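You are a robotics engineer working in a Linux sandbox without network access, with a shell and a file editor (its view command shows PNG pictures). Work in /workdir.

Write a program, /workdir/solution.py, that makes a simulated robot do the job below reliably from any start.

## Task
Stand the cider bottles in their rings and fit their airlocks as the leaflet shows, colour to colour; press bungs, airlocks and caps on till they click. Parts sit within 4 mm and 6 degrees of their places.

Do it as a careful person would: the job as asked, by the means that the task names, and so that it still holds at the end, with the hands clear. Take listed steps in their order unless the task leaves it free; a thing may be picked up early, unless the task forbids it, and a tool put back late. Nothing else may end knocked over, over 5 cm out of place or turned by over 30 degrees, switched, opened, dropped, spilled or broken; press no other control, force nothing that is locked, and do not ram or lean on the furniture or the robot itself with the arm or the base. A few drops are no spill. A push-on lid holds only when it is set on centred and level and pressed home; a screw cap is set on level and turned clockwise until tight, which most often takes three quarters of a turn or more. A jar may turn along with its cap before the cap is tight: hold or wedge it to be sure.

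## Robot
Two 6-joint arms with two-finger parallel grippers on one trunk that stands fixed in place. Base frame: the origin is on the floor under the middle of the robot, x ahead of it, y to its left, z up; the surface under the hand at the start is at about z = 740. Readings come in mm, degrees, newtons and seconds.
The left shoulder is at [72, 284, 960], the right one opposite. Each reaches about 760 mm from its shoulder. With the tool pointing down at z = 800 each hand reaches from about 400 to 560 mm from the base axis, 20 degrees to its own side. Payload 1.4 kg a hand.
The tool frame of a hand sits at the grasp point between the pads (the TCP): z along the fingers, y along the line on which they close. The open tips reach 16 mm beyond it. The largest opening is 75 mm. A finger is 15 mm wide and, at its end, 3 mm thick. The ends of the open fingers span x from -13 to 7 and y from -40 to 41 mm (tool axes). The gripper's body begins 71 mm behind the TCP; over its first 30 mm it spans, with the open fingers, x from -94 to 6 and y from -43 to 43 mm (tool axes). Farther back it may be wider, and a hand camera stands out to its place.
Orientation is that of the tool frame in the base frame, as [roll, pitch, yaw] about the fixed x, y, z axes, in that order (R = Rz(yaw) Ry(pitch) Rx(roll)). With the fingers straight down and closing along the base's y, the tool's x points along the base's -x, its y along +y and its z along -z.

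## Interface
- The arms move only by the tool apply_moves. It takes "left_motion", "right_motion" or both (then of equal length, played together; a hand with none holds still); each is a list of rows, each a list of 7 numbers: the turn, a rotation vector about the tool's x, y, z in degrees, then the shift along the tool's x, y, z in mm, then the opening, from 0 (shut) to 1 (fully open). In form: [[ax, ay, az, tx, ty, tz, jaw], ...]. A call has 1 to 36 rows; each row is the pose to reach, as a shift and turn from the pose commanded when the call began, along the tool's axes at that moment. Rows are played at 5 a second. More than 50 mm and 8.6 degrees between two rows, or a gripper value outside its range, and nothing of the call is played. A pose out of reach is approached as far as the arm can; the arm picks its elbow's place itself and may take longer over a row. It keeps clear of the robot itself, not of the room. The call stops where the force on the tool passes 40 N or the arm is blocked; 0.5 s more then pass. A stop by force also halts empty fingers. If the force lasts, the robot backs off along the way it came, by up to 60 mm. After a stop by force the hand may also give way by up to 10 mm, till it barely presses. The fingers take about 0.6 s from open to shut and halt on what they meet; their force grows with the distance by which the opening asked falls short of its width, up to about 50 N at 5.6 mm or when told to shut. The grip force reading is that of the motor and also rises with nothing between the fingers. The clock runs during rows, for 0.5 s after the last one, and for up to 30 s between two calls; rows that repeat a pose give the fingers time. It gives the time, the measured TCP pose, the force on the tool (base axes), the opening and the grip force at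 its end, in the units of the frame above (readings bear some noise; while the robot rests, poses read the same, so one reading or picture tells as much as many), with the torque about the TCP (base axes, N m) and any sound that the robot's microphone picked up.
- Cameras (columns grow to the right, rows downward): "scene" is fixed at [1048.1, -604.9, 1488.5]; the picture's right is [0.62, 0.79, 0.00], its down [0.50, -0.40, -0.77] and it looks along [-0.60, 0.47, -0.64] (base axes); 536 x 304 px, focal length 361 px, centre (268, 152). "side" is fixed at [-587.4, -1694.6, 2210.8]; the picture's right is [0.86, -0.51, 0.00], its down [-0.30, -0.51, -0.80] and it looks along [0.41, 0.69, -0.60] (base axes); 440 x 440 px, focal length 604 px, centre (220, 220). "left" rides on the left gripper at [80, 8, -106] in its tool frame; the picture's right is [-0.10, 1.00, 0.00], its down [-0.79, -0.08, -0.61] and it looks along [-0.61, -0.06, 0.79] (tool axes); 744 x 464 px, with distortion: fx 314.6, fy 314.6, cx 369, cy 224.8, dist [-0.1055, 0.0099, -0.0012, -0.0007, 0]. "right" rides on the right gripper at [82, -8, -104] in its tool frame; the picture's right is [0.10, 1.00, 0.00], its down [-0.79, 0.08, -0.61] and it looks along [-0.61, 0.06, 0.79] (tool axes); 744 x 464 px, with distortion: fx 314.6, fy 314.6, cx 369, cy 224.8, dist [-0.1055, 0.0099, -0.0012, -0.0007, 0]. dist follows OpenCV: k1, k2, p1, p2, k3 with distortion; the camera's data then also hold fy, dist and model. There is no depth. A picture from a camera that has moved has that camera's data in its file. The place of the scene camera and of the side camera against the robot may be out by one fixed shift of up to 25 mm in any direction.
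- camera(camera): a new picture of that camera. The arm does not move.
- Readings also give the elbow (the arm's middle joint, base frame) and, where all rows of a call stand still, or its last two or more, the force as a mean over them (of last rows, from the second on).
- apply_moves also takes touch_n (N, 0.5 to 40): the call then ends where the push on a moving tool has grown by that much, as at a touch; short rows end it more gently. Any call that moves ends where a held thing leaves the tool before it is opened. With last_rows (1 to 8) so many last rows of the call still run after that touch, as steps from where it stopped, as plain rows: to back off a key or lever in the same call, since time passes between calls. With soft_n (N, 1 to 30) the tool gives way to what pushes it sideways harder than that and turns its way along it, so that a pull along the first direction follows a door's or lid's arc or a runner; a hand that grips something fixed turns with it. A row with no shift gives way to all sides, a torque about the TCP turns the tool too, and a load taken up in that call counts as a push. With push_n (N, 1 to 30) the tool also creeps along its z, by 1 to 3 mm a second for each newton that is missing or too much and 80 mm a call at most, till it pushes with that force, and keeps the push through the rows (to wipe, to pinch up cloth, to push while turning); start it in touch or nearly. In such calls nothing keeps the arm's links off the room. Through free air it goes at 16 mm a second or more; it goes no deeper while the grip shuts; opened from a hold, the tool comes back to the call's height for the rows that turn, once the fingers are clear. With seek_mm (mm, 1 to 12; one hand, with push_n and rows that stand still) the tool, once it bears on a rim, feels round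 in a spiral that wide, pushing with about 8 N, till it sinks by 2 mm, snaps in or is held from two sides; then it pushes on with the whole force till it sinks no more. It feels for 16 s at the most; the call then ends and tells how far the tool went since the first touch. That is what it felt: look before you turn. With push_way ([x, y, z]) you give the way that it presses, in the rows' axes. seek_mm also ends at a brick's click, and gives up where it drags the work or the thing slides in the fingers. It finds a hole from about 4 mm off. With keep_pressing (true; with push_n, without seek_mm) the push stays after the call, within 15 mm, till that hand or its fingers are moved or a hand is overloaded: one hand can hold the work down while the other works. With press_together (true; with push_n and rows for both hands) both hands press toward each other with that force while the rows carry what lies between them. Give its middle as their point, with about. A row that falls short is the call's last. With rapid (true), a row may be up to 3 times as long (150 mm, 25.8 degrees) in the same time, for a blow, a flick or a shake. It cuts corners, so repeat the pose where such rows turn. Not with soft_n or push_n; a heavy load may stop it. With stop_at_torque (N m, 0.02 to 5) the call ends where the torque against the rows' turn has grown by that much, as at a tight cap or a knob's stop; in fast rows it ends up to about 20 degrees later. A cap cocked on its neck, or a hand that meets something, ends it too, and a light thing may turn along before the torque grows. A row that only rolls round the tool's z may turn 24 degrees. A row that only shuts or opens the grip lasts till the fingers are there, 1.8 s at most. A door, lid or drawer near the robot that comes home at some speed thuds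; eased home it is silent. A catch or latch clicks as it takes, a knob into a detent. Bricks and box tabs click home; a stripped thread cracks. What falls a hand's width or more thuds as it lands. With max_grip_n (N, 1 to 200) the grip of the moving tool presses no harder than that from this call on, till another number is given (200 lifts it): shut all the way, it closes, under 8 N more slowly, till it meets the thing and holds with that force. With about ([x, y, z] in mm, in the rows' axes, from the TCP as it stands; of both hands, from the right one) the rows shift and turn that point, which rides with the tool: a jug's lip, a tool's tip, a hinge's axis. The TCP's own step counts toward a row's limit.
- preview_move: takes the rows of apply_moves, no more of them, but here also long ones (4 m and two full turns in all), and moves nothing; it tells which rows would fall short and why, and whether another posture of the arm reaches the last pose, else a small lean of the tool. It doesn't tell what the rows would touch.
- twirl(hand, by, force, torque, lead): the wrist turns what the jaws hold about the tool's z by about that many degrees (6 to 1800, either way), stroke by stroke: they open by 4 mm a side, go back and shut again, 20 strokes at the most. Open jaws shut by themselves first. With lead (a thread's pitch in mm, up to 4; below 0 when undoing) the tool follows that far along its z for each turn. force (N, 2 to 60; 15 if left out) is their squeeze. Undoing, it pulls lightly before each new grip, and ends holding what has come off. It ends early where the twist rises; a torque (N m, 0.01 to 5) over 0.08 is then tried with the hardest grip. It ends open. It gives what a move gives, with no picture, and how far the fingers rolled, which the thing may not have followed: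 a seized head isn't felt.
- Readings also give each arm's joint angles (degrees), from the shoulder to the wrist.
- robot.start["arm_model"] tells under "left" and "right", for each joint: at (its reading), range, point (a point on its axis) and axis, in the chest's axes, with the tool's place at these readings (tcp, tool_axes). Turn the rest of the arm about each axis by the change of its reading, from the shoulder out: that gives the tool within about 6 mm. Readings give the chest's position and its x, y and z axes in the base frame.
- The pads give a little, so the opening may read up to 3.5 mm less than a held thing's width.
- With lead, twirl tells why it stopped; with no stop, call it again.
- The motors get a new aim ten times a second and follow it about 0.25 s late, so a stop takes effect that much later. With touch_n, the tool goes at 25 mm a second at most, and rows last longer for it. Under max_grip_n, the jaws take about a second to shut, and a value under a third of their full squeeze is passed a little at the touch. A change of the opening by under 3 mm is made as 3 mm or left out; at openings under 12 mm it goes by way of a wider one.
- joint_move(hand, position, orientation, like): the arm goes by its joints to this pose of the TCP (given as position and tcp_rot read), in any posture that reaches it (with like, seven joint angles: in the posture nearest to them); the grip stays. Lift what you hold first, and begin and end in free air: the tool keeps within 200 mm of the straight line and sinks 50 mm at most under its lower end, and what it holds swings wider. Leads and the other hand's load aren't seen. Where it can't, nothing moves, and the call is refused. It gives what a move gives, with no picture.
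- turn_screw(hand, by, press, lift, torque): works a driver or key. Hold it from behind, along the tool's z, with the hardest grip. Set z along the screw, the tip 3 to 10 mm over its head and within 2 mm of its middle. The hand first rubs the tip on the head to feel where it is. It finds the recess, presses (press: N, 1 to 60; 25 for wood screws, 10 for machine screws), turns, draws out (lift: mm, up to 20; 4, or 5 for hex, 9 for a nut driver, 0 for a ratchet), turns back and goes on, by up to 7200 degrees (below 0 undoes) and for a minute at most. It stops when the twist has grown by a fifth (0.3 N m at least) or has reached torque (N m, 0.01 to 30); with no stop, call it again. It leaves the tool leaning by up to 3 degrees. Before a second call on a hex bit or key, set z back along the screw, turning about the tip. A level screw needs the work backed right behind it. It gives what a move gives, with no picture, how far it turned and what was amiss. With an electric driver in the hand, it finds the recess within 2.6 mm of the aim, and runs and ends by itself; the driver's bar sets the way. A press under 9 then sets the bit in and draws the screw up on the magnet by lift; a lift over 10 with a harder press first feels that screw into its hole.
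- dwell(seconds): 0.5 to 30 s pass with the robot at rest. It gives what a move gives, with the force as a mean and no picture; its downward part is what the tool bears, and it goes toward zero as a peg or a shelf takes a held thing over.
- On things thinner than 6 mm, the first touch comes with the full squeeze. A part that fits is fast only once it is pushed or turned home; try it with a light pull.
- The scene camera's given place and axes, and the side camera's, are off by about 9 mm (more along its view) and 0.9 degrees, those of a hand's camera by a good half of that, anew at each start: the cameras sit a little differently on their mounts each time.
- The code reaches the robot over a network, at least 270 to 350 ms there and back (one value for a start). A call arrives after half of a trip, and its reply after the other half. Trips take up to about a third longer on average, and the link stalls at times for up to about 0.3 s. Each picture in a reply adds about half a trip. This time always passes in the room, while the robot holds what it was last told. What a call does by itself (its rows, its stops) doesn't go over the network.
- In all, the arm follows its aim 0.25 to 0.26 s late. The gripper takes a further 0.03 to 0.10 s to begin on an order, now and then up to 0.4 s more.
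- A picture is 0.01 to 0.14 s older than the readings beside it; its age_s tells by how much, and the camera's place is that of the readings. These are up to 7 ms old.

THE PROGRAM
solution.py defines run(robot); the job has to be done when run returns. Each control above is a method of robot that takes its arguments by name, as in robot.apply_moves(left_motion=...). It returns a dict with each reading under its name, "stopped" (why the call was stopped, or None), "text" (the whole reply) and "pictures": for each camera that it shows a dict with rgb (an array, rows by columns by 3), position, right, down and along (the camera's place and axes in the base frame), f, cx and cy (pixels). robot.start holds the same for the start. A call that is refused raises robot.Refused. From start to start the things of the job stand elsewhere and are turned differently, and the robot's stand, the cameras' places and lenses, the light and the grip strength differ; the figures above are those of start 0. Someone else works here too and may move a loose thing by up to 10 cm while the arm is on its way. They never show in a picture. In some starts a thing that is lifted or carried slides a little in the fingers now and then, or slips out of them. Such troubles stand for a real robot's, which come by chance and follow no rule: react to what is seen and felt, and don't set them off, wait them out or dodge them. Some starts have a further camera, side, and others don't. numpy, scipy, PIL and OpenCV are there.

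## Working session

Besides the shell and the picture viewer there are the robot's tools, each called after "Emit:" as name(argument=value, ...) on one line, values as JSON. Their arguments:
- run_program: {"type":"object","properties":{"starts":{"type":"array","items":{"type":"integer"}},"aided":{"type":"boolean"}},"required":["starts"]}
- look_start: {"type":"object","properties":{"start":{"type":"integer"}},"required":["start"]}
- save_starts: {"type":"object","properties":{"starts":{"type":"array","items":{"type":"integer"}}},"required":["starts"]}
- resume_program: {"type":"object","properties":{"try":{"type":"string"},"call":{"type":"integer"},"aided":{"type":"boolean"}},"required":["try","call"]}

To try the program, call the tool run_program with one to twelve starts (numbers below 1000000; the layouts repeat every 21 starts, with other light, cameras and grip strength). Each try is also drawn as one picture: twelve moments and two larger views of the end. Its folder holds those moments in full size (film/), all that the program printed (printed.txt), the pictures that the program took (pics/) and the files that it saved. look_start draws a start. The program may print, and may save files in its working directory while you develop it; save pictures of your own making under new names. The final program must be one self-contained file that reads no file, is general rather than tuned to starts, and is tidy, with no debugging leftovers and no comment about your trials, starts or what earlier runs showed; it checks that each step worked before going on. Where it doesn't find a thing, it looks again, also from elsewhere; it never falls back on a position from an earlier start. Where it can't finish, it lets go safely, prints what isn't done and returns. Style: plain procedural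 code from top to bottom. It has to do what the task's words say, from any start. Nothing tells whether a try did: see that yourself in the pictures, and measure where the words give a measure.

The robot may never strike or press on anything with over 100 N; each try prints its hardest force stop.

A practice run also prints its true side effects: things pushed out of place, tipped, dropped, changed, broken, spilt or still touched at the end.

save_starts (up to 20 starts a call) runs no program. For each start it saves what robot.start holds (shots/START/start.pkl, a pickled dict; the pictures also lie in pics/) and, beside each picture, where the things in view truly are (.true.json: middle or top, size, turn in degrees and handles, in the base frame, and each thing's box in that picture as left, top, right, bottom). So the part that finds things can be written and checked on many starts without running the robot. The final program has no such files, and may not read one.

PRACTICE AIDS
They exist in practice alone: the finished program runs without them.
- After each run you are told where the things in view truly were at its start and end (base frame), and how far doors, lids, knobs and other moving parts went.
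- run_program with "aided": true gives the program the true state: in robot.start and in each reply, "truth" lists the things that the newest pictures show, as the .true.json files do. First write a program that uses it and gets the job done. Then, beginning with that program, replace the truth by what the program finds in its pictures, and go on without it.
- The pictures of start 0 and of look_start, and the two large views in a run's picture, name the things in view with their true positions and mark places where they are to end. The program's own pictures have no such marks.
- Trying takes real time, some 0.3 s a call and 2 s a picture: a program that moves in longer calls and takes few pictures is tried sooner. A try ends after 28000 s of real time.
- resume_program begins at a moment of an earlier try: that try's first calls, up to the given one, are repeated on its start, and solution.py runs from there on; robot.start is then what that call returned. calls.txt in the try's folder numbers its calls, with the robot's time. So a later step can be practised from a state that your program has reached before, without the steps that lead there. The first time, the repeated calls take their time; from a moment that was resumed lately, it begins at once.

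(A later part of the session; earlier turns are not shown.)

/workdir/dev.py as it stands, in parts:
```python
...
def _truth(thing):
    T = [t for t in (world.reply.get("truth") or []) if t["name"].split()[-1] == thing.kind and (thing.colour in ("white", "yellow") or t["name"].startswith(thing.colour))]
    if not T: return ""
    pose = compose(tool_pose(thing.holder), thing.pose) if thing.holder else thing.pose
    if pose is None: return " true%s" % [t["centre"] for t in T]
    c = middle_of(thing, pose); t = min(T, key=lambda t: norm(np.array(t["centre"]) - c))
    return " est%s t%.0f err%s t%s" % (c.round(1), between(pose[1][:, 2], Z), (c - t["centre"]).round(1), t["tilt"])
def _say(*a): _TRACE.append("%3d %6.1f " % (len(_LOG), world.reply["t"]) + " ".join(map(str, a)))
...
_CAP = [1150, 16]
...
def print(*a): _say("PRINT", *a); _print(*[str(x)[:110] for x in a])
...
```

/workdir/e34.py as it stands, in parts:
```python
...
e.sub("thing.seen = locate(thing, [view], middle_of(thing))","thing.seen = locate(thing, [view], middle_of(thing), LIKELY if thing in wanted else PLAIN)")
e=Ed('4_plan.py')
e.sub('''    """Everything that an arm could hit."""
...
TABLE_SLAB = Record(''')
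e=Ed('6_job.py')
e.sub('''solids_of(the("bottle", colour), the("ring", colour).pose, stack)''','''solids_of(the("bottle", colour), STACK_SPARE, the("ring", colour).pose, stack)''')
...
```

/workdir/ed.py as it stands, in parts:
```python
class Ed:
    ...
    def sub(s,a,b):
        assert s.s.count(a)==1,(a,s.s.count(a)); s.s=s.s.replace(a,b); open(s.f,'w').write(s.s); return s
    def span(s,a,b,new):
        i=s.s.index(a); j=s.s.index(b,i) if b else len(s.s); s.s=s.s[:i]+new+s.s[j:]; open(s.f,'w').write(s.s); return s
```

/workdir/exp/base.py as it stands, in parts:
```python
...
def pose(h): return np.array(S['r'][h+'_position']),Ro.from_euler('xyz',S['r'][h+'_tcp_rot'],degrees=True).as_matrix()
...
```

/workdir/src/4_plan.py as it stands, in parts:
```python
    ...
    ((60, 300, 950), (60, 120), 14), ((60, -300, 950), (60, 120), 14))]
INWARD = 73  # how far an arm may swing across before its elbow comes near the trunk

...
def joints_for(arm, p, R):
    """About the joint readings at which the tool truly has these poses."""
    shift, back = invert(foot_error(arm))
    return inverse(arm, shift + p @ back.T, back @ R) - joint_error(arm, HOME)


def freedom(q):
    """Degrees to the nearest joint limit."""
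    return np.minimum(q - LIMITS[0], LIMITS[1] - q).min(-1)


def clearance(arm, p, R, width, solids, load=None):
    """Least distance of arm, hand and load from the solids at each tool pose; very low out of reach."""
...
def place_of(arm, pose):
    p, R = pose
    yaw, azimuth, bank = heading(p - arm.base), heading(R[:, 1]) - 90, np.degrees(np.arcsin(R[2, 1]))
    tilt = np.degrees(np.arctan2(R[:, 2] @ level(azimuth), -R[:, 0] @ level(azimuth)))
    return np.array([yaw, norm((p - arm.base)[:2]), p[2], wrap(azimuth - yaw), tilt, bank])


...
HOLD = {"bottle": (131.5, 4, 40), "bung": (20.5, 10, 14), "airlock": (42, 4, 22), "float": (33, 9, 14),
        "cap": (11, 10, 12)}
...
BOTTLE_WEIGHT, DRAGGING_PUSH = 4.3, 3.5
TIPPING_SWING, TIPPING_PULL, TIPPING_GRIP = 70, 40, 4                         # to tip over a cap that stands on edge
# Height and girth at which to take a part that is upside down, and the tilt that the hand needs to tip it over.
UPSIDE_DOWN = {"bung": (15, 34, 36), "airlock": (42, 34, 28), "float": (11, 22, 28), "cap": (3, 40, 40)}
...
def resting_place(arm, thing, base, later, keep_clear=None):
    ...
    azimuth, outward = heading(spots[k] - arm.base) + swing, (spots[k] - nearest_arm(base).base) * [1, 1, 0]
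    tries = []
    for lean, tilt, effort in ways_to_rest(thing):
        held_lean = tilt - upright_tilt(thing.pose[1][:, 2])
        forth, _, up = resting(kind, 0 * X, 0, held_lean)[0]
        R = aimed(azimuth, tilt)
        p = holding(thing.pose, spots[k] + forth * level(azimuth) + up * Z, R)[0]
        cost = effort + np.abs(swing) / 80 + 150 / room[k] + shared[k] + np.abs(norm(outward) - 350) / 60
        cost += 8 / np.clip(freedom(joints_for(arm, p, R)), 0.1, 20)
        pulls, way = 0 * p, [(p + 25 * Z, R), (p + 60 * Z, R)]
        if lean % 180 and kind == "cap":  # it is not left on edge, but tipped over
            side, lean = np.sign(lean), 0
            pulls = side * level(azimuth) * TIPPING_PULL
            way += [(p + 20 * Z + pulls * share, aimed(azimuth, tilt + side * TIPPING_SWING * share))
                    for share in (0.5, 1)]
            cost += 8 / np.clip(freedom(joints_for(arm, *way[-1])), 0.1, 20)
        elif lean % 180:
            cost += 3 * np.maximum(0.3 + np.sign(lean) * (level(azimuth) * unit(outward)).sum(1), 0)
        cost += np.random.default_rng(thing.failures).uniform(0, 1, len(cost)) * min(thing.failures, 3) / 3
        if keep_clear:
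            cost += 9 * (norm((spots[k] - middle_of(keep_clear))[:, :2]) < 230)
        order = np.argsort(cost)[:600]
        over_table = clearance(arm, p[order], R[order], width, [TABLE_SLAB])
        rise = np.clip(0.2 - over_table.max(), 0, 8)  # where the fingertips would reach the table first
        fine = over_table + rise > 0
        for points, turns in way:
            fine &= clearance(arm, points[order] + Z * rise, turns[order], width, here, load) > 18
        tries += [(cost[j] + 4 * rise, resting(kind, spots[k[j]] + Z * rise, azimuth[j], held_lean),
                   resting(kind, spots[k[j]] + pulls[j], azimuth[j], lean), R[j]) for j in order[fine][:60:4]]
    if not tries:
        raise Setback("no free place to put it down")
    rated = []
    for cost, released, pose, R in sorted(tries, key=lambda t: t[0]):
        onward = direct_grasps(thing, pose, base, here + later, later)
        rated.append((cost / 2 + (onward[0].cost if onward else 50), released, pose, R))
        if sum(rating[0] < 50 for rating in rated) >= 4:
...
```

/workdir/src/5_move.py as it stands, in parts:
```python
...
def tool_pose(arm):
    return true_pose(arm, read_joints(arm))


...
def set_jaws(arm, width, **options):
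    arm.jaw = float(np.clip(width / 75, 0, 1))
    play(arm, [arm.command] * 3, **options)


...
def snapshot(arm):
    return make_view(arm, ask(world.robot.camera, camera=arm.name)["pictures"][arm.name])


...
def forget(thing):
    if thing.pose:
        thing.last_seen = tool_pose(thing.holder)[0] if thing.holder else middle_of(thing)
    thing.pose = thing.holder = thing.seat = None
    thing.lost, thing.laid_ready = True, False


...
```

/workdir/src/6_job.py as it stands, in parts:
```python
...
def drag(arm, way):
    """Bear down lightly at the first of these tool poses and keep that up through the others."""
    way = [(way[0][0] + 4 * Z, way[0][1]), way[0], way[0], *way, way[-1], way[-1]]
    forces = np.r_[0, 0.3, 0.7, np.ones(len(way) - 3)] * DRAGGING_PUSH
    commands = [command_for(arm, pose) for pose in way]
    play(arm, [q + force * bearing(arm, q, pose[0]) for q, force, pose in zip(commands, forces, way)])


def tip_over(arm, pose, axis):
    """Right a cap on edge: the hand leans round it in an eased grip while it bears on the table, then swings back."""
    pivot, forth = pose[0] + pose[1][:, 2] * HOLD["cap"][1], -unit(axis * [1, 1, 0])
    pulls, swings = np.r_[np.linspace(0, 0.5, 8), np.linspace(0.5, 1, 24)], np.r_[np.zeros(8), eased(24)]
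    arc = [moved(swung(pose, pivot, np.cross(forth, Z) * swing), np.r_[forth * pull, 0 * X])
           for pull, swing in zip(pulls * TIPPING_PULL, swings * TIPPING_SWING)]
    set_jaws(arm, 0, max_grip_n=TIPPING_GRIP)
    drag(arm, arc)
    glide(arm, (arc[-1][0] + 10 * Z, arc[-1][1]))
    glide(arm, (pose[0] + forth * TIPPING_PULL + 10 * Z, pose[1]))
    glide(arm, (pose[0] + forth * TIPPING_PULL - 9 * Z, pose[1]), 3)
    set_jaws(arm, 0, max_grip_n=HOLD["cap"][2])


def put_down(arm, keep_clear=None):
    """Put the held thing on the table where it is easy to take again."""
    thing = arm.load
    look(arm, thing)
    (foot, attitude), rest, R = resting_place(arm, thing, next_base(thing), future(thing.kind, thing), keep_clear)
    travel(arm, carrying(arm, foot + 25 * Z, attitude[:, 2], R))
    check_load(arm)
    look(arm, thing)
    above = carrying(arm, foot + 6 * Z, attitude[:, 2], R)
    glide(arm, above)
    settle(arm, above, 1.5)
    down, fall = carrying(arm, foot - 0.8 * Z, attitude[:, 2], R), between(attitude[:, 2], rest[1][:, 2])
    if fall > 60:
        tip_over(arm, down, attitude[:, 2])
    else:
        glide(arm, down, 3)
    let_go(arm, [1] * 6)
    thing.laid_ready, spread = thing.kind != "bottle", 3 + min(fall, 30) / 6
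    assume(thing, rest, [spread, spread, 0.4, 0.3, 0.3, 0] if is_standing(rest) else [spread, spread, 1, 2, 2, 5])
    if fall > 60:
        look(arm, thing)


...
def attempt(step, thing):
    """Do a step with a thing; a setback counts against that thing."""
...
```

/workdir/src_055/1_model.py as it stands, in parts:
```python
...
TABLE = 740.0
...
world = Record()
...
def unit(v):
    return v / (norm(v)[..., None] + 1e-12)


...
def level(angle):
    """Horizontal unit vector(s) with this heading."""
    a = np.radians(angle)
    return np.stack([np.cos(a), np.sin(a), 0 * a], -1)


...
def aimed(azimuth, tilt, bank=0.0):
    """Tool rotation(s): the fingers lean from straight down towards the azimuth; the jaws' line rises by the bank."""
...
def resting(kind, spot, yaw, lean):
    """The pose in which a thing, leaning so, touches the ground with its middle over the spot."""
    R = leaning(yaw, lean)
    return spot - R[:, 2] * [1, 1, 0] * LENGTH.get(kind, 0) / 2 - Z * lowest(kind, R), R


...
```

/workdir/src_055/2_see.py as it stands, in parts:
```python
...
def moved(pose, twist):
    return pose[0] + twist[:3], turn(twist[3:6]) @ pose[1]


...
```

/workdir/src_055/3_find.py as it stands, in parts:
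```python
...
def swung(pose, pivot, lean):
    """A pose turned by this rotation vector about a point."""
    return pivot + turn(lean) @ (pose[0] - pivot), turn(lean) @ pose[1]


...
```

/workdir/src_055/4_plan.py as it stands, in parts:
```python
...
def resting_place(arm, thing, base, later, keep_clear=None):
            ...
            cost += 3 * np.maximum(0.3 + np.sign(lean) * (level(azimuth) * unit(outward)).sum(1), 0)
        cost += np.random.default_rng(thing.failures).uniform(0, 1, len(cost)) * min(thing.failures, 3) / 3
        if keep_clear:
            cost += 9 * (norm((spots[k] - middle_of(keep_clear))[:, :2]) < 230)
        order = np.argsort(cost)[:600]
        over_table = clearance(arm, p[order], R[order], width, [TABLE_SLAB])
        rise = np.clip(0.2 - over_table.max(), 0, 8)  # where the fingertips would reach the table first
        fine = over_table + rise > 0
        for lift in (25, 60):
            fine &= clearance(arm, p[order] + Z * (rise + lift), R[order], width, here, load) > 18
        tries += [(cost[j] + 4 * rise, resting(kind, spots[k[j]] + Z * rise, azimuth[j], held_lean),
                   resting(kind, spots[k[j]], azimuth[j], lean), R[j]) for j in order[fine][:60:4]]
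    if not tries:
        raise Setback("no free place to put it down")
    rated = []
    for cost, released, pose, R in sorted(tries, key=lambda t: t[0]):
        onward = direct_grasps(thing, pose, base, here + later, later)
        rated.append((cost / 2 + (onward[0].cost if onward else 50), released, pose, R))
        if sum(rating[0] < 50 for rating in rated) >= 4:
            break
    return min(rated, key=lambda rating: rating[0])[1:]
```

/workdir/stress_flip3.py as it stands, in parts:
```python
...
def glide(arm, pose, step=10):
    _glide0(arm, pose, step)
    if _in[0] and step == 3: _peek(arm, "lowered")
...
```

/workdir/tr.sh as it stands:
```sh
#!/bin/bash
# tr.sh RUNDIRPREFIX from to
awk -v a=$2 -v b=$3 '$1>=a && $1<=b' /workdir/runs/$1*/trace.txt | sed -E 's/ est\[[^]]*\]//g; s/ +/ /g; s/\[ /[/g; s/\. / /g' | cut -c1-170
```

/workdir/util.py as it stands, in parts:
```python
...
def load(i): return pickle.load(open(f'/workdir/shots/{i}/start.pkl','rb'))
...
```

Emit:
run_program(starts=[165022,810206,363642,389179], aided=true)

```text
start 165022: the program ran to its end; ended at 469 s after 178 calls; force stops 0; side effects: none; picture: runs/064_start165022/film.png
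truly, at the start (base frame, mm): red trial bottle middle [329.0, 678.0, 812.0], turned 75.0 degrees; airlock float middle [726.0, 338.0, 762.0], turned -26.0 degrees; green trial bottle middle [-4.0, 742.0, 812.0], turned 27.0 degrees; airlock float middle [488.0, 293.0, 762.0], turned 170.0 degrees; blue trial bottle middle [74.0, 649.0, 812.0], turned -171.0 degrees; airlock float middle [388.0, 488.0, 762.0], turned -143.0 degrees; red bung middle [565.0, 44.0, 753.0], turned 175.0 degrees; red airlock middle [415.0, 274.0, 757.0], turned -98.0 degrees; red airlock cap middle [762.0, 189.0, 747.0], turned 41.0 degrees; green bung middle [542.0, 524.0, 753.0], turned 126.0 degrees; green airlock middle [520.0, 426.0, 757.0], turned 73.0 degrees; green airlock cap middle [508.0, 204.0, 747.0], turned 159.0 degrees; blue bung middle [418.0, 106.0, 753.0], turned -105.0 degrees; blue airlock middle [488.0, 600.0, 758.0], turned 126.0 degrees; blue airlock cap middle [484.0, 545.0, 747.0], turned 132.0 degrees
truly, at the end (base frame, mm): 
red cap: it has moved
FLIP 4 4.5 0 -1.0 1 
green cap: it slipped from the fingers
FLIP 2.5 2.5 1 -1.0 0 
FLIP 2 3.5 0 1.0 0 
Not fitted: red bottle, green bottle, blue bottle, red bung, green bung, blue bung, red cap, green cap, blue c
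calls 178 pics 64 t 468 cpu 76

start 810206: the program ran to its end; ended at 537 s after 224 calls; force stops 0; side effects: none; picture: runs/064_start810206/film.png
truly, at the start (base frame, mm): red trial bottle middle [421.0, 658.0, 812.0], turned 15.0 degrees; airlock float middle [536.0, 342.0, 762.0], turned -152.0 degrees; green trial bottle middle [555.0, 433.0, 812.0], turned -175.0 degrees; airlock float middle [721.0, -133.0, 762.0], turned -161.0 degrees; blue trial bottle middle [439.0, 491.0, 812.0], turned 1.0 degrees; airlock float middle [300.0, 118.0, 762.0], turned 156.0 degrees; red bung middle [735.0, -84.0, 753.0], turned -80.0 degrees; red airlock middle [620.0, -95.0, 757.0], turned 9.0 degrees; red airlock cap middle [559.0, -305.0, 747.0], turned -27.0 degrees; green bung middle [500.0, -180.0, 753.0], turned 57.0 degrees; green airlock middle [531.0, 110.0, 757.0], turned -131.0 degrees; green airlock cap middle [413.0, -134.0, 747.0], turned 85.0 degrees; blue bung middle [324.0, -59.0, 753.0], turned -131.0 degrees; blue airlock middle [639.0, 232.0, 757.0], turned 22.0 degrees; blue airlock cap middle [271.0, -152.0, 747.0], turned 92.0 degrees; airlock rack middle [560.0, -50.0, 755.0], turned -90.0 degrees
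truly, at the end (base frame, mm): red trial bottle middle [421.0, 658.0, 812.0], turned 15.0 degrees; airlock float middle [536.0, 342.0, 762.0], turned -152.0 degrees; green trial bottle middle [555.0, 433.0, 812.0], turned -175.0 degrees; airlock float middle [721.0, -133.0, 762.0], turned -161.0 degrees; blue trial bottle middle [439.0, 491.0, 812.0], turned 1.0 degrees; airlock float middle [300.0, 118.0, 762.0], turned 156.0 degrees; red bung middle [735.0, -84.0, 753.0], turned -80.0 degrees; red airlock middle [620.0, -95.0, 757.0], turned 9.0 degrees; red airlock cap middle [290.0, 608.0, 747.0], turned 37.0 degrees; green bung middle [500.0, -180.0, 753.0], turned 57.0 degrees; green airlock middle [531.0, 110.0, 757.0], turned -131.0 degrees; green airlock cap middle [345.0, 419.0, 747.0], turned -135.0 degrees; blue bung middle [324.0, -59.0, 753.0], turned -131.0 degrees; blue airlock middle [639.0, 232.0, 757.0], turned 22.0 degrees; blue airlock cap middle [258.0, 561.0, 747.0], turned -109.0 degrees
FLIP 4 4.5 0 -1.0 0  ] t0 err[-4.3 -0.5  0. ] t0
FLIP 2.5 2.5 0 -1.0 0  ] t0 err[-3.1 -1.   0. ] t0
FLIP 2 3.5 0 -1.0 0  ] t0 err[-3.1 -1.  -0. ] t0
Not fitted: red bottle, green bottle, blue bottle, red bung, green bung, blue bung, red cap, green cap, blue c
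calls 224 pics 72 t 536 cpu 73

start 363642: the program ran to its end; ended at 479 s after 186 calls; force stops 0; side effects: none; picture: runs/064_start363642/film.png
truly, at the start (base frame, mm): red trial bottle middle [300.0, 390.0, 812.0], turned -46.0 degrees; airlock float middle [599.0, 64.0, 762.0], turned -158.0 degrees; green trial bottle middle [401.0, 257.0, 812.0], turned 152.0 degrees; airlock float middle [691.0, -13.0, 762.0], turned 84.0 degrees; blue trial bottle middle [698.0, 323.0, 812.0], turned 107.0 degrees; airlock float middle [610.0, -109.0, 762.0], turned 139.0 degrees; red bung middle [452.0, -256.0, 753.0], turned -89.0 degrees; red airlock middle [652.0, -178.0, 757.0], turned -95.0 degrees; red airlock cap middle [518.0, -227.0, 747.0], turned -147.0 degrees; green bung middle [556.0, -467.0, 753.0], turned -137.0 degrees; green airlock middle [502.0, -369.0, 757.0], turned 85.0 degrees; green airlock cap middle [460.0, -497.0, 747.0], turned 53.0 degrees; blue bung middle [442.0, -347.0, 753.0], turned -4.0 degrees; blue airlock middle [689.0, -285.0, 757.0], turned -83.0 degrees; blue airlock cap middle [299.0, -242.0, 747.0], turned 108.0 degrees; airlock rack middle [598.0, -297.0, 755.0], turned -90.0 degrees
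truly, at the end (base frame, mm): 
red cap: it slipped from the fingers
FLIP 4 4.5 0 -1.0 1  true[[321.0, 35.0, 760.0]]
green cap: out of reach
drawing back: out of reach
FLIP 2.5 2.5 1 0.6 0 
FLIP 2 3.5 0 -1.0 0 
Not fitted: red bottle, green bottle, blue bottle, red bung, green bung, blue bung, red cap, green cap, blue c
calls 186 pics 60 t 479 cpu 95

start 389179: the program ran to its end; ended at 508 s after 206 calls; force stops 0; side effects: none; picture: runs/064_start389179/film.png
truly, at the start (base frame, mm): red trial bottle middle [254.0, 376.0, 812.0], turned 31.0 degrees; airlock float middle [604.0, -92.0, 762.0], turned -86.0 degrees; green trial bottle middle [430.0, 594.0, 812.0], turned -20.0 degrees; airlock float middle [556.0, 168.0, 762.0], turned 19.0 degrees; blue trial bottle middle [586.0, 613.0, 812.0], turned -75.0 degrees; airlock float middle [474.0, 174.0, 762.0], turned 59.0 degrees; red bung middle [401.0, -42.0, 753.0], turned 84.0 degrees; red airlock middle [432.0, 13.0, 757.0], turned -82.0 degrees; red airlock cap middle [628.0, -162.0, 747.0], turned 27.0 degrees; green bung middle [543.0, -220.0, 753.0], turned 33.0 degrees; green airlock middle [612.0, -4.0, 757.0], turned -33.0 degrees; green airlock cap middle [341.0, 30.0, 747.0], turned -33.0 degrees; blue bung middle [688.0, -75.0, 753.0], turned 176.0 degrees; blue airlock middle [642.0, 153.0, 757.0], turned 104.0 degrees; blue airlock cap middle [580.0, 283.0, 747.0], turned 23.0 degrees; airlock rack middle [547.0, 46.0, 755.0], turned -86.0 degrees
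truly, at the end (base frame, mm): red trial bottle middle [254.0, 376.0, 812.0], turned 31.0 degrees; airlock float middle [604.0, -92.0, 762.0], turned -86.0 degrees; green trial bottle middle [430.0, 594.0, 812.0], turned -20.0 degrees; airlock float middle [556.0, 168.0, 762.0], turned 19.0 degrees; blue trial bottle middle [586.0, 613.0, 812.0], turned -75.0 degrees; airlock float middle [483.0, 185.0, 762.0], turned 67.0 degrees; red bung middle [408.0, -42.0, 753.0], turned 85.0 degrees; red airlock middle [437.0, 7.0, 757.0], turned -83.0 degrees; red airlock cap middle [235.0, 634.0, 747.0], turned 33.0 degrees; green bung middle [543.0, -220.0, 753.0], turned 33.0 degrees; green airlock middle [612.0, -4.0, 757.0], turned -33.0 degrees; green airlock cap middle [344.0, 63.0, 747.0], turned -142.0 degrees; blue bung middle [688.0, -75.0, 753.0], turned 176.0 degrees; blue airlock middle [642.0, 153.0, 757.0], turned 104.0 degrees; blue airlock cap middle [294.0, 537.0, 747.0], turned -157.0 degrees
FLIP 4 4.5 0 -1.0 0  ] t0 err[-5.2  0.7  0. ] t0
FLIP 2.5 2.5 0 -1.0 0  ] t0 err[ 0.5  0.9 -0. ] t0
blue cap: it slipped from the fingers
FLIP 2 3.5 0 -1.0 1  true[[294.0, 537.0, 747.0]]
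Not fitted: red bottle, green bottle, blue bottle, red bung, green bung, blue bung, red cap, green cap, blue c
calls 206 pics 69 t 508 cpu 71
```

```bash
cd /workdir; cp final_055.py solution.py; for r in runs/064_*; do echo $r; grep "TIP\|FLIP\|flipped" $r/trace.txt | sed -E 's/ est\[[^]]*\]//g; s/ +/ /g' | cut -c1-120; done
```

```text
runs/064_start165022
 82 228.6 TIP before grip 4 push 3.5 f 8.6 w 39.5 tilt [ 39. -31.] z 38.7 ] t84
 86 239.8 TIP dragged grip 4 push 3.5 f 4.1 w 39.1 tilt [36. 37.] z 26.3 t142
 90 248.8 TIP lowered grip 4 push 3.5 f 4.4 w 39.1 tilt [ 35. -29.] z 17.4 t173
 94 254.7 STRESS flipped 
107 287.1 PRINT FLIP 4 4.5 0 -1.0 1 
121 328.2 STRESS flipped 
139 369.1 TIP before grip 2.5 push 2.5 f 12.6 w 38.8 tilt [ 0. -31.] z 35.5 
143 380.2 TIP dragged grip 2.5 push 2.5 f 4.8 w 38.0 tilt [-0. 38.] z 24.5 
147 389.0 TIP lowered grip 2.5 push 2.5 f 4.0 w 38.0 tilt [ -2. -30.] z 23.9 
151 394.5 PRINT FLIP 2.5 2.5 1 -1.0 0 
170 447.2 STRESS flipped 
175 456.4 PRINT FLIP 2 3.5 0 1.0 0 
runs/064_start363642
 53 133.8 TIP before grip 4 push 3.5 f 15.0 w 39.0 tilt [-59. -29.] z 37.5 ] t80
 57 145.0 TIP dragged grip 4 push 3.5 f 2.7 w 39.0 tilt [-55. 39.] z 25.4 t108
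 61 154.2 TIP lowered grip 4 push 3.5 f 2.9 w 39.0 tilt [-54. -30.] z 31.5 t174
 65 159.9 STRESS flipped t0 err[ 2.2 -0. 0.1] t180
 87 223.5 TIP before grip 4 push 4.5 f 15.7 w 39.4 tilt [-79. -30.] z 35.7 ] t97
 91 234.9 PRINT FLIP 4 4.5 0 -1.0 1 true[[321.0, 35.0, 760.0]]
108 279.7 TIP before grip 4 push 3.5 f 11.5 w 38.6 tilt [ 98. -30.] z 35.6 ] t82
112 291.2 TIP dragged grip 4 push 3.5 f 6.8 w 39.0 tilt [96. 39.] z 26.4 ] t97
115 298.4 STRESS flipped t108 err[ 3.9 0.3 -5.7] t155
126 343.0 PRINT FLIP 2.5 2.5 1 0.6 0 
141 375.5 TIP before grip 4 push 3.5 f 8.4 w 39.4 tilt [41. 54.] z 32.0 
145 386.7 TIP dragged grip 4 push 3.5 f 3.6 w 39.0 tilt [ 44. -15.] z 29.1 
149 396.0 TIP lowered grip 4 push 3.5 f 3.3 w 39.0 tilt [46. 54.] z 16.5 
153 401.5 STRESS flipped 
172 446.2 TIP before grip 2 push 3.5 f 15.1 w 39.4 tilt [43. 53.] z 32.2 
176 457.9 TIP dragged grip 2 push 3.5 f 4.8 w 39.8 tilt [ 44. -14.] z 27.3 
180 466.8 TIP lowered grip 2 push 3.5 f 4.9 w 39.8 tilt [48. 54.] z 17.0 
184 472.4 PRINT FLIP 2 3.5 0 -1.0 0 
runs/064_start389179
 50 127.3 TIP before grip 4 push 3.5 f 13.1 w 39.1 tilt [ 0. -30.] z 33.9 ] t81
 54 138.3 TIP dragged grip 4 push 3.5 f 4.7 w 39.1 tilt [-0. 38.] z 22.8 t102
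 58 147.4 TIP lowered grip 4 push 3.5 f 4.9 w 39.1 tilt [ 0. -30.] z 30.1 t169
 62 152.9 STRESS flipped 
 84 214.5 TIP before grip 4 push 4.5 f 13.3 w 39.1 tilt [ 58. -30.] z 35.2 ] t98
 88 225.5 TIP dragged grip 4 push 4.5 f 4.3 w 38.0 tilt [55. 37.] z 24.3 ] t89
 92 234.6 TIP lowered grip 4 push 4.5 f 4.6 w 38.0 tilt [ 53. -30.] z 19.6 ] t22
 96 240.1 PRINT FLIP 4 4.5 0 -1.0 0 ] t0 err[-5.2 0.7 0. ] t0
112 282.0 TIP before grip 4 push 3.5 f 11.5 w 39.1 tilt [ 39. -28.] z 36.9 ] t80
116 293.1 TIP dragged grip 4 push 3.5 f 5.2 w 39.1 tilt [36. 40.] z 25.0 t109
120 302.1 TIP lowered grip 4 push 3.5 f 5.6 w 39.1 tilt [ 35. -28.] z 35.9 t177
124 307.8 STRESS flipped t0 err[-0.5 0.9 0.1] t180
142 354.4 TIP before grip 2.5 push 2.5 f 13.0 w 38.8 tilt [-59. -31.] z 35.3 ] t97
146 365.4 TIP dragged grip 2.5 push 2.5 f 5.3 w 38.0 tilt [-55. 38.] z 25.8 ] t86
150 374.5 TIP lowered grip 2.5 push 2.5 f 5.2 w 38.0 tilt [-54. -31.] z 20.1 ] t18
154 379.8 PRINT FLIP 2.5 2.5 0 -1.0 0 ] t0 err[ 0.5 0.9 -0. ] t0
169 418.7 TIP before grip 4 push 3.5 f 11.2 w 39.1 tilt [ 40. -28.] z 36.3 ] t80
173 429.8 TIP dragged grip 4 push 3.5 f 4.6 w 39.1 tilt [36. 40.] z 24.1 t107
177 438.9 TIP lowered grip 4 push 3.5 f 4.0 w 39.1 tilt [ 36. -28.] z 19.7 t175
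181 444.2 STRESS flipped t0 err[-4.7 0.8 0.1] t180
199 488.2 TIP before grip 2 push 3.5 f 13.1 w 39.1 tilt [ 59. -30.] z 35.6 ] t98
203 499.7 PRINT FLIP 2 3.5 0 -1.0 1 true[[294.0, 537.0, 747.0]]
runs/064_start810206
 51 127.3 TIP before grip 4 push 3.5 f 13.7 w 39.1 tilt [-59. -28.] z 35.3 ] t81
 55 138.2 TIP dragged grip 4 push 3.5 f 5.6 w 39.1 tilt [-55. 40.] z 25.1 t112
 59 147.9 TIP lowered grip 4 push 3.5 f 4.8 w 38.8 tilt [-54. -26.] z 16.5 t179
 63 153.3 STRESS flipped t0 err[-1.8 -0.4 0.1] t180
 85 223.5 TIP before grip 4 push 4.5 f 12.0 w 38.1 tilt [ 58. -30.] z 35.1 ] t98
 89 234.3 TIP dragged grip 4 push 4.5 f 4.3 w 37.8 tilt [55. 38.] z 24.2 ] t90
 93 243.2 TIP lowered grip 4 push 4.5 f 4.4 w 37.8 tilt [ 53. -30.] z 19.0 ] t22
 97 248.2 PRINT FLIP 4 4.5 0 -1.0 0 ] t0 err[-4.3 -0.5 0. ] t0
117 296.4 TIP before grip 4 push 3.5 f 9.6 w 38.8 tilt [-58. -28.] z 36.0 ] t80
121 307.2 TIP dragged grip 4 push 3.5 f 4.7 w 38.8 tilt [-54. 41.] z 24.9 ] t90
125 316.0 TIP lowered grip 4 push 3.5 f 3.9 w 38.8 tilt [-52. -29.] z 33.3 t159
129 321.9 STRESS flipped 
149 367.5 TIP before grip 2.5 push 2.5 f 15.5 w 39.1 tilt [-58. -30.] z 35.0 ] t97
153 378.4 TIP dragged grip 2.5 push 2.5 f 3.1 w 38.1 tilt [-54. 39.] z 26.7 ] t82
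157 387.4 TIP lowered grip 2.5 push 2.5 f 3.4 w 37.8 tilt [-52. -31.] z 36.2 ] t13
161 393.3 PRINT FLIP 2.5 2.5 0 -1.0 0 ] t0 err[-3.1 -1. 0. ] t0
179 437.8 TIP before grip 4 push 3.5 f 13.7 w 39.1 tilt [ 58. -27.] z 35.7 ] t79
183 448.6 TIP dragged grip 4 push 3.5 f 6.2 w 39.1 tilt [54. 41.] z 25.0 t118
187 457.5 TIP lowered grip 4 push 3.5 f 5.8 w 39.1 tilt [ 53. -28.] z 21.2 t173
191 462.7 STRESS flipped t0 err[-4.1 -1. 0.1] t180
210 503.7 TIP before grip 2 push 3.5 f 12.9 w 38.4 tilt [ 59. -30.] z 34.5 ] t98
214 514.5 TIP dragged grip 2 push 3.5 f 1.2 w 38.1 tilt [54. 39.] z 25.0 ] t90
218 523.3 TIP lowered grip 2 push 3.5 f 1.2 w 38.1 tilt [ 53. -30.] z 22.6 ] t21
222 528.9 PRINT FLIP 2 3.5 0 -1.0 0 ] t0 err[-3.1 -1. -0. ] t0
```

```bash
cd /workdir; python - <<'E'
import pickle,numpy as np
for run,a,b in (('064_start810206',149,158),('064_start389179',50,59)):
  s,L=pickle.load(open('runs/%s/log.pkl'%run,'rb'))
  for i in range(a,b):
    kw,r=L[i]
    for n in ('left','right'):
        if n+'_motion' in kw:
            m=kw[n+'_motion']; print(i,n,len(m),np.round(m[-1],1).tolist(),r[n+'_position'],r[n+'_joint angles'],r[n+'_contact_force'],r['stopped'])
E
./tr.sh 064_start363642 108 126
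```

```text
149 left 3 [0.0, 0.0, 0.0, 0.0, 0.0, 0.0, 0.0] [304.0, 443.5, 776.6] [-13.4, 47.1, 0.0, 101.1, 56.5, 109.9, -39.2] [-1.7, -0.9, 0.9] None
150 left 36 [-2.6, -69.7, -0.2, -28.3, 0.6, -5.2, 0.0] [328.1, 432.1, 767.3] [-38.1, 18.9, 0.0, 143.3, -0.6, 55.7, -62.6] [-0.4, 1.3, 5.2] None
151 left 1 [0.0, 0.0, 0.0, 0.0, 0.0, 0.0, 0.0] [328.1, 432.1, 767.2] [-38.1, 18.9, 0.0, 143.3, -0.6, 55.7, -62.5] [-0.5, 1.7, 3.5] None
153 left 3 [-0.2, -0.8, 0.4, -9.4, 2.1, -7.6, 0.0] [329.3, 431.2, 777.5] [-38.1, 16.8, 0.0, 142.3, 2.7, 55.1, -62.8] [0.0, -0.4, -0.3] None
154 left 19 [3.0, 70.4, -0.1, -9.2, -0.9, 5.7, 0.0] [338.5, 424.2, 783.9] [-9.6, 51.2, 0.0, 90.5, 64.1, 108.0, -35.9] [0.4, 1.1, 8.7] None
155 left 9 [0.0, 0.0, 0.0, -9.7, 0.4, 16.4, 0.0] [335.3, 423.7, 778.1] [-9.8, 52.9, 0.0, 89.7, 64.8, 107.5, -36.5] [3.9, 5.1, 28.1] None
157 left 3 [0.0, 0.0, 0.0, 0.0, 0.0, 0.0, 0.0] [335.2, 423.6, 778.0] [-9.8, 53.0, 0.0, 89.6, 65.0, 107.5, -36.6] [4.3, 3.8, 30.0] None
50 right 3 [0.0, 0.0, 0.0, 0.0, 0.0, 0.0, 0.0] [271.9, -55.9, 764.7] [47.3, 58.3, 0.0, 76.9, 68.5, 87.9, 4.9] [-0.9, -0.7, -0.2] None
51 right 36 [-3.3, -67.9, -0.6, -13.1, 1.6, -21.8, 0.0] [285.7, -39.1, 781.0] [49.2, 17.7, 0.0, 150.5, -32.4, 91.8, 6.4] [-0.6, 0.3, 3.1] None
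52 right 1 [0.0, 0.0, 0.0, 0.0, 0.0, 0.0, 0.0] [285.7, -39.0, 781.0] [49.2, 17.7, 0.0, 150.5, -32.4, 91.8, 6.4] [-1.0, -0.7, 3.6] None
54 right 3 [-0.0, -2.2, -0.1, -17.0, 0.9, -5.7, 0.0] [291.6, -33.9, 795.1] [49.1, 15.2, 0.0, 150.0, -31.3, 92.0, 6.2] [0.9, 0.5, -1.4] None
55 right 19 [3.3, 70.0, 0.6, 11.5, -1.6, 27.2, 0.0] [300.7, -24.9, 768.8] [47.3, 67.5, 0.0, 56.8, 78.8, 87.8, 4.7] [-1.9, -2.5, 0.6] None
56 right 8 [-0.0, -0.0, -0.0, -7.6, 0.1, 17.3, 0.0] [301.7, -27.0, 761.5] [47.4, 68.7, 0.0, 56.4, 78.5, 89.0, 5.3] [0.1, 1.6, 17.0] None
58 right 3 [0.0, 0.0, 0.0, 0.0, 0.0, 0.0, 0.0] [301.9, -27.2, 761.4] [47.3, 68.8, 0.0, 56.3, 78.6, 88.9, 5.3] [-2.0, 0.8, 17.1] None
108 279.7 TIP before grip 4 push 3.5 f 11.5 w 38.6 tilt [98 -30.] z 35.6 ] t82
109 281.8 set_jaws w39.0 f7.0
112 291.2 TIP dragged grip 4 push 3.5 f 6.8 w 39.0 tilt [96 39.] z 26.4 ] t97
114 297.3 PRINT green cap: out of reach
114 297.3 recover 
115 298.4 PRINT drawing back: out of reach
115 298.4 STRESS flipped t108 err[3.9 0.3 -5.7] t155
115 298.4 STRESS found t108 err[3.9 0.3 -5.7] t155
115 298.4 put_down right 
116 298.4 find_slid 0.66 t156 err[1.4 -0.9 -3.9] t155
116 298.4 look cap-g[0.66 n59 s3.6] t156 err[1.4 -0.9 -3.9] t155
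119 330.9 look cap-g[0.73 n66 s4.0] t176 err[2.1 1.3 -1.3] t131
123 336.9 settle miss[-4 -7.5 -0.7] trim[-0 2 -3.1 2.2 0.1 -0.2]
125 340.9 set_jaws w58.9 f0.0
126 343.0 PRINT FLIP 2.5 2.5 1 0.6 0 
126 343.0 STRESS flip
126 343.0 pick cap-b ('r', [14.0, 253.0, 760.0, 0.0, -28.0, 0.0], np.float64(40.0))
```

```bash
cd /workdir; python - <<'E'
import pickle,numpy as np
s,L=pickle.load(open('runs/064_start363642/log.pkl','rb'))
for i,(kw,r) in enumerate(L):
    if 'out of reach' in r.get('text','') :
        t=r['text']; k=t.index('out of reach')
        print(i,t[k:k+160].replace('\n',' | '))
        print('   ',r['right_position'],r['right_joint angles'],r['right_elbow'])
for i in range(107,114):
    kw,r=L[i]; print(i,r.get('right_position'),r.get('right_joint angles'))
E
```

```text
113 out of reach, approached as far as the arm can: row 16 (row 16: the arm would meet the robot's body; short by 2.0 mm and 5.0 degrees) | right joints allow a turn 
    [286.6, 152.5, 788.7] [75.1, 64.4, 0.0, 56.3, 58.3, 112.0, -80.4] [125.9, -51.0, 1074.0]
114 out of reach, approached as far as the arm can: row 1 (row 1: the arm would meet the robot's body; short by 4.0 mm and 0.0 degrees) | right joints allow a turn ab
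    [287.1, 151.9, 788.2] [75.0, 64.3, 0.0, 56.6, 58.1, 112.0, -80.4] [127.0, -51.0, 1074.9]
107 None None
108 [320.4, 134.9, 785.5] [73.3, 66.2, 0.0, 58.1, 55.6, 121.7, -81.5]
109 [305.3, 141.7, 768.1] [53.9, 69.1, 0.0, 46.6, 70.1, 54.5, -105.9]
110 [305.3, 142.0, 768.2] [53.9, 69.2, 0.0, 46.3, 70.3, 54.5, -105.9]
111 None None
112 [300.4, 143.9, 777.5] [54.1, 68.0, 0.0, 47.0, 70.9, 53.3, -105.8]
113 [286.6, 152.5, 788.7] [75.1, 64.4, 0.0, 56.3, 58.3, 112.0, -80.4]
```

```bash
cd /workdir; python - <<'E'
from ed import Ed
e=Ed('4_plan.py')
e.sub("INWARD = 73","INWARD = 72")
e.span('''        cost += 8 / np.clip(freedom(joints_for(arm, p, R)), 0.1, 20)
        pulls''','''        elif lean % 180:''','''        pulls, way = 0 * p, [(p, R)]
        if lean % 180 and kind == "cap":  # it is not left on edge, but tipped over
            side, lean = np.sign(lean), 0
            pulls = side * level(azimuth) * TIPPING_PULL
            way += [(p + pulls * pull + Z * up, aimed(azimuth, tilt + side * swung_by))
                    for pull, swung_by, up in TIPPING]
''')
e.sub('''        cost += np.random.default_rng(thing.failures).uniform(0, 1, len(cost)) * min(thing.failures, 3) / 3
''','''        cost += 8 / np.clip(np.min([freedom(joints_for(arm, *pose)) for pose in way], axis=0), 0.1, 20)
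        cost += np.random.default_rng(thing.failures).uniform(0, 1, len(cost)) * min(thing.failures, 3) / 3
''')
e.sub('''        for points, turns in way:
            fine &= clearance(arm, points[order] + Z * rise, turns[order], width, here, load) > 18
''','''        for lift in (25, 60):
            fine &= clearance(arm, p[order] + Z * (rise + lift), R[order], width, here, load) > 18
        for points, turns in way:
            fine &= clearance(arm, points[order] + Z * rise, turns[order], width, here[1:], load) > 12
''')
e.sub('''TIPPING_SWING, TIPPING_PULL, TIPPING_GRIP = 70, 40, 4                         # to tip over a cap that stands on edge
''','''# To right a cap on edge: the squeeze, the whole pull, and at each stage the share of that pull, the swing and the lift.
TIPPING_GRIP, TIPPING_PULL = 4, 40
TIPPING = ((0.5, 0, 0), (0.75, 35, 0), (1, 70, 0), (1, 70, 10), (1, 8, 10), (1, 8, -8))
''')
e=Ed('6_job.py')
e.span('def tip_over','def put_down','''def tip_over(arm, pose, axis):
    """Right a cap on edge: dragged along the table, it swivels in an eased grip as the hand leans over and back."""
    pivot, forth = pose[0] + pose[1][:, 2] * HOLD["cap"][1], -unit(axis * [1, 1, 0])

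    def posed(pull, swung_by, up):
        return moved(swung(pose, pivot, np.cross(forth, Z) * swung_by), np.r_[forth * TIPPING_PULL * pull + Z * up, 0 * X])

    stages = np.vstack([np.linspace(0 * X, TIPPING[0], 8), np.linspace(TIPPING[0], TIPPING[2], 23)[1:]])
    set_jaws(arm, 0, max_grip_n=TIPPING_GRIP)
    drag(arm, [posed(*stage) for stage in stages])
    for stage in TIPPING[3:]:
        glide(arm, posed(*stage), 4)
    set_jaws(arm, 0, max_grip_n=HOLD["cap"][2])


''')
E
sed -n '/^def resting_place/,$p' src/4_plan.py; awk 'length>120' src/*.py
```

```text
def resting_place(arm, thing, base, later, keep_clear=None):
    """Where to put a held thing so that it is easy to fit: its poses on release and at rest, the tool's rotation."""
    kind, here, width, load = thing.kind, scene(), min(arm.width + 20, 75), balls_of(thing.kind, thing.pose)
    room = gaps(world.table + 20 * Z, 0, [solid for solid in here + later if solid is not TABLE_SLAB], 120)
    spots, room = world.table[room > 50], room[room > 50]
    shared = np.max([norm((spots - other.base)[:, :2]) for other in world.arms], axis=0) < 500
    k, swing = (a.ravel() for a in np.meshgrid(np.arange(len(spots)), np.arange(-100, 101, 20.0)))
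    azimuth, outward = heading(spots[k] - arm.base) + swing, (spots[k] - nearest_arm(base).base) * [1, 1, 0]
    tries = []
    for lean, tilt, effort in ways_to_rest(thing):
        held_lean = tilt - upright_tilt(thing.pose[1][:, 2])
        forth, _, up = resting(kind, 0 * X, 0, held_lean)[0]
        R = aimed(azimuth, tilt)
        p = holding(thing.pose, spots[k] + forth * level(azimuth) + up * Z, R)[0]
        cost = effort + np.abs(swing) / 80 + 150 / room[k] + shared[k] + np.abs(norm(outward) - 350) / 60
        pulls, way = 0 * p, [(p, R)]
        if lean % 180 and kind == "cap":  # it is not left on edge, but tipped over
            side, lean = np.sign(lean), 0
            pulls = side * level(azimuth) * TIPPING_PULL
            way += [(p + pulls * pull + Z * up, aimed(azimuth, tilt + side * swung_by))
                    for pull, swung_by, up in TIPPING]
        elif lean % 180:
            cost += 3 * np.maximum(0.3 + np.sign(lean) * (level(azimuth) * unit(outward)).sum(1), 0)
        cost += 8 / np.clip(np.min([freedom(joints_for(arm, *pose)) for pose in way], axis=0), 0.1, 20)
        cost += np.random.default_rng(thing.failures).uniform(0, 1, len(cost)) * min(thing.failures, 3) / 3
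        if keep_clear:
            cost += 9 * (norm((spots[k] - middle_of(keep_clear))[:, :2]) < 230)
        order = np.argsort(cost)[:600]
        over_table = clearance(arm, p[order], R[order], width, [TABLE_SLAB])
        rise = np.clip(0.2 - over_table.max(), 0, 8)  # where the fingertips would reach the table first
        fine = over_table + rise > 0
        for lift in (25, 60):
            fine &= clearance(arm, p[order] + Z * (rise + lift), R[order], width, here, load) > 18
        for points, turns in way:
            fine &= clearance(arm, points[order] + Z * rise, turns[order], width, here[1:], load) > 12
        tries += [(cost[j] + 4 * rise, resting(kind, spots[k[j]] + Z * rise, azimuth[j], held_lean),
                   resting(kind, spots[k[j]] + pulls[j], azimuth[j], lean), R[j]) for j in order[fine][:60:4]]
    if not tries:
        raise Setback("no free place to put it down")
    rated = []
    for cost, released, pose, R in sorted(tries, key=lambda t: t[0]):
        onward = direct_grasps(thing, pose, base, here + later, later)
        rated.append((cost / 2 + (onward[0].cost if onward else 50), released, pose, R))
        if sum(rating[0] < 50 for rating in rated) >= 4:
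            break
    return min(rated, key=lambda rating: rating[0])[1:]
        return moved(swung(pose, pivot, np.cross(forth, Z) * swung_by), np.r_[forth * TIPPING_PULL * pull + Z * up, 0 * X])
```

```bash
cd /workdir; python - <<'E'
from ed import Ed
e=Ed('6_job.py')
e.span('def tip_over','def put_down','''def tip_over(arm, pose, axis):
    """Right a cap on edge: dragged along the table, it swivels in an eased grip as the hand leans over and back."""
    pivot, forth = pose[0] + pose[1][:, 2] * HOLD["cap"][1], -unit(axis * [1, 1, 0])

    def staged(pull, swing, lift):
        return moved(swung(pose, pivot, np.cross(forth, Z) * swing), np.r_[forth * pull + Z * lift, 0 * X])

    set_jaws(arm, 0, max_grip_n=TIPPING_GRIP)
    stages = [*np.linspace(0 * X, TIPPING[0], 8), *np.linspace(TIPPING[0], TIPPING[1], 23)[1:]]
    drag(arm, [staged(*stage) for stage in stages])
    for stage in TIPPING[2:]:
        glide(arm, staged(*stage), 4)
    set_jaws(arm, 0, max_grip_n=HOLD["cap"][2])


''')
e=Ed('4_plan.py')
e.span('# To right a cap on edge','# Height and girth at which','''# To right a cap on edge: the squeeze, and for each stage how far the hand is pulled, swung and lifted.
TIPPING_GRIP, TIPPING = 4, ((20, 0, 0), (40, 70, 0), (40, 70, 10), (40, 8, 10), (40, 8, -8))
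''')
e.sub('''            pulls = side * level(azimuth) * TIPPING_PULL
            way += [(p + pulls * pull + Z * up, aimed(azimuth, tilt + side * swung_by))
                    for pull, swung_by, up in TIPPING]
''','''            way += [(p + side * level(azimuth) * pull + Z * lift, aimed(azimuth, tilt + side * swung_by))
                    for pull, swung_by, lift in TIPPING]
''')
e.sub('''        pulls, way = 0 * p, [(p, R)]
''','''        way = [(p, R)]
''')
e.sub('''        tries += [(cost[j] + 4 * rise, resting(kind, spots[k[j]] + Z * rise, azimuth[j], held_lean),
                   resting(kind, spots[k[j]] + pulls[j], azimuth[j], lean), R[j]) for j in order[fine][:60:4]]
''','''        ends = spots[k] + (way[-1][0] - p) * [1, 1, 0]
        tries += [(cost[j] + 4 * rise, resting(kind, spots[k[j]] + Z * rise, azimuth[j], held_lean),
                   resting(kind, ends[j], azimuth[j], lean), R[j]) for j in order[fine][:60:4]]
''')
E
awk 'length>120' src/*.py
cat > stress_flip3.py <<'E'
# ======== practice only: turn each cap over and back, without fitting anything
_ends0, _tip0, _drag0, _glide0 = ends_agree, tip_over, drag, glide
_n, _in = [0], [0]
def _peek(arm, label):
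    snapshot(arm); _say("   TIP", label, "f", world.reply[arm.name + "_contact_force"], "w", arm.width, "tilt", place_of(arm, tool_pose(arm))[3:5].round(), "z", round(tool_pose(arm)[0][2] - TABLE, 1), _truth(arm.load)[-5:] if arm.load else "gone")
def drag(arm, way):
    _drag0(arm, way)
    if _in[0]: _peek(arm, "dragged")
def tip_over(arm, pose, axis):
    _in[0] = 1
    try: _tip0(arm, pose, axis); _peek(arm, "lowered")
    finally: _in[0] = 0
def _right(thing, n=3):
    for _ in range(n):
        if thing.holder: attempt(lambda part: put_down(part.holder), thing)
        elif not thing.pose: attempt(seek, thing)
        elif thing.pose[1][2, 2] > 0.75: return
        else: attempt(relay, thing)
def do_step(kind):
    global ends_agree
    for thing in [t for t in world.things if t.kind == "cap" and t.pose]:
        ends_agree = lambda v, t, p: 0 if t is thing else _ends0(v, t, p); _say("STRESS flip")
        thing.pose = resting("cap", np.r_[thing.pose[0][:2], TABLE], 0, 180)
        _right(thing, 1)
        ends_agree = _ends0; _say("STRESS flipped", _truth(thing)); n = thing.failures; thing.failures = 0
        if not thing.holder: forget(thing); attempt(seek, thing)
        _say("STRESS found", _truth(thing)); was = thing.pose and round(thing.pose[1][2, 2], 1)
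        _right(thing, 3)
        if not thing.holder: forget(thing); attempt(seek, thing)
        print("FLIP", n, was, thing.failures, thing.pose and round(thing.pose[1][2, 2], 1), _truth(thing)[-28:])
    return False
_CAP[:] = [700, 30]
E
bash mk.sh stress_flip3.py
```

```text
(no output)
```

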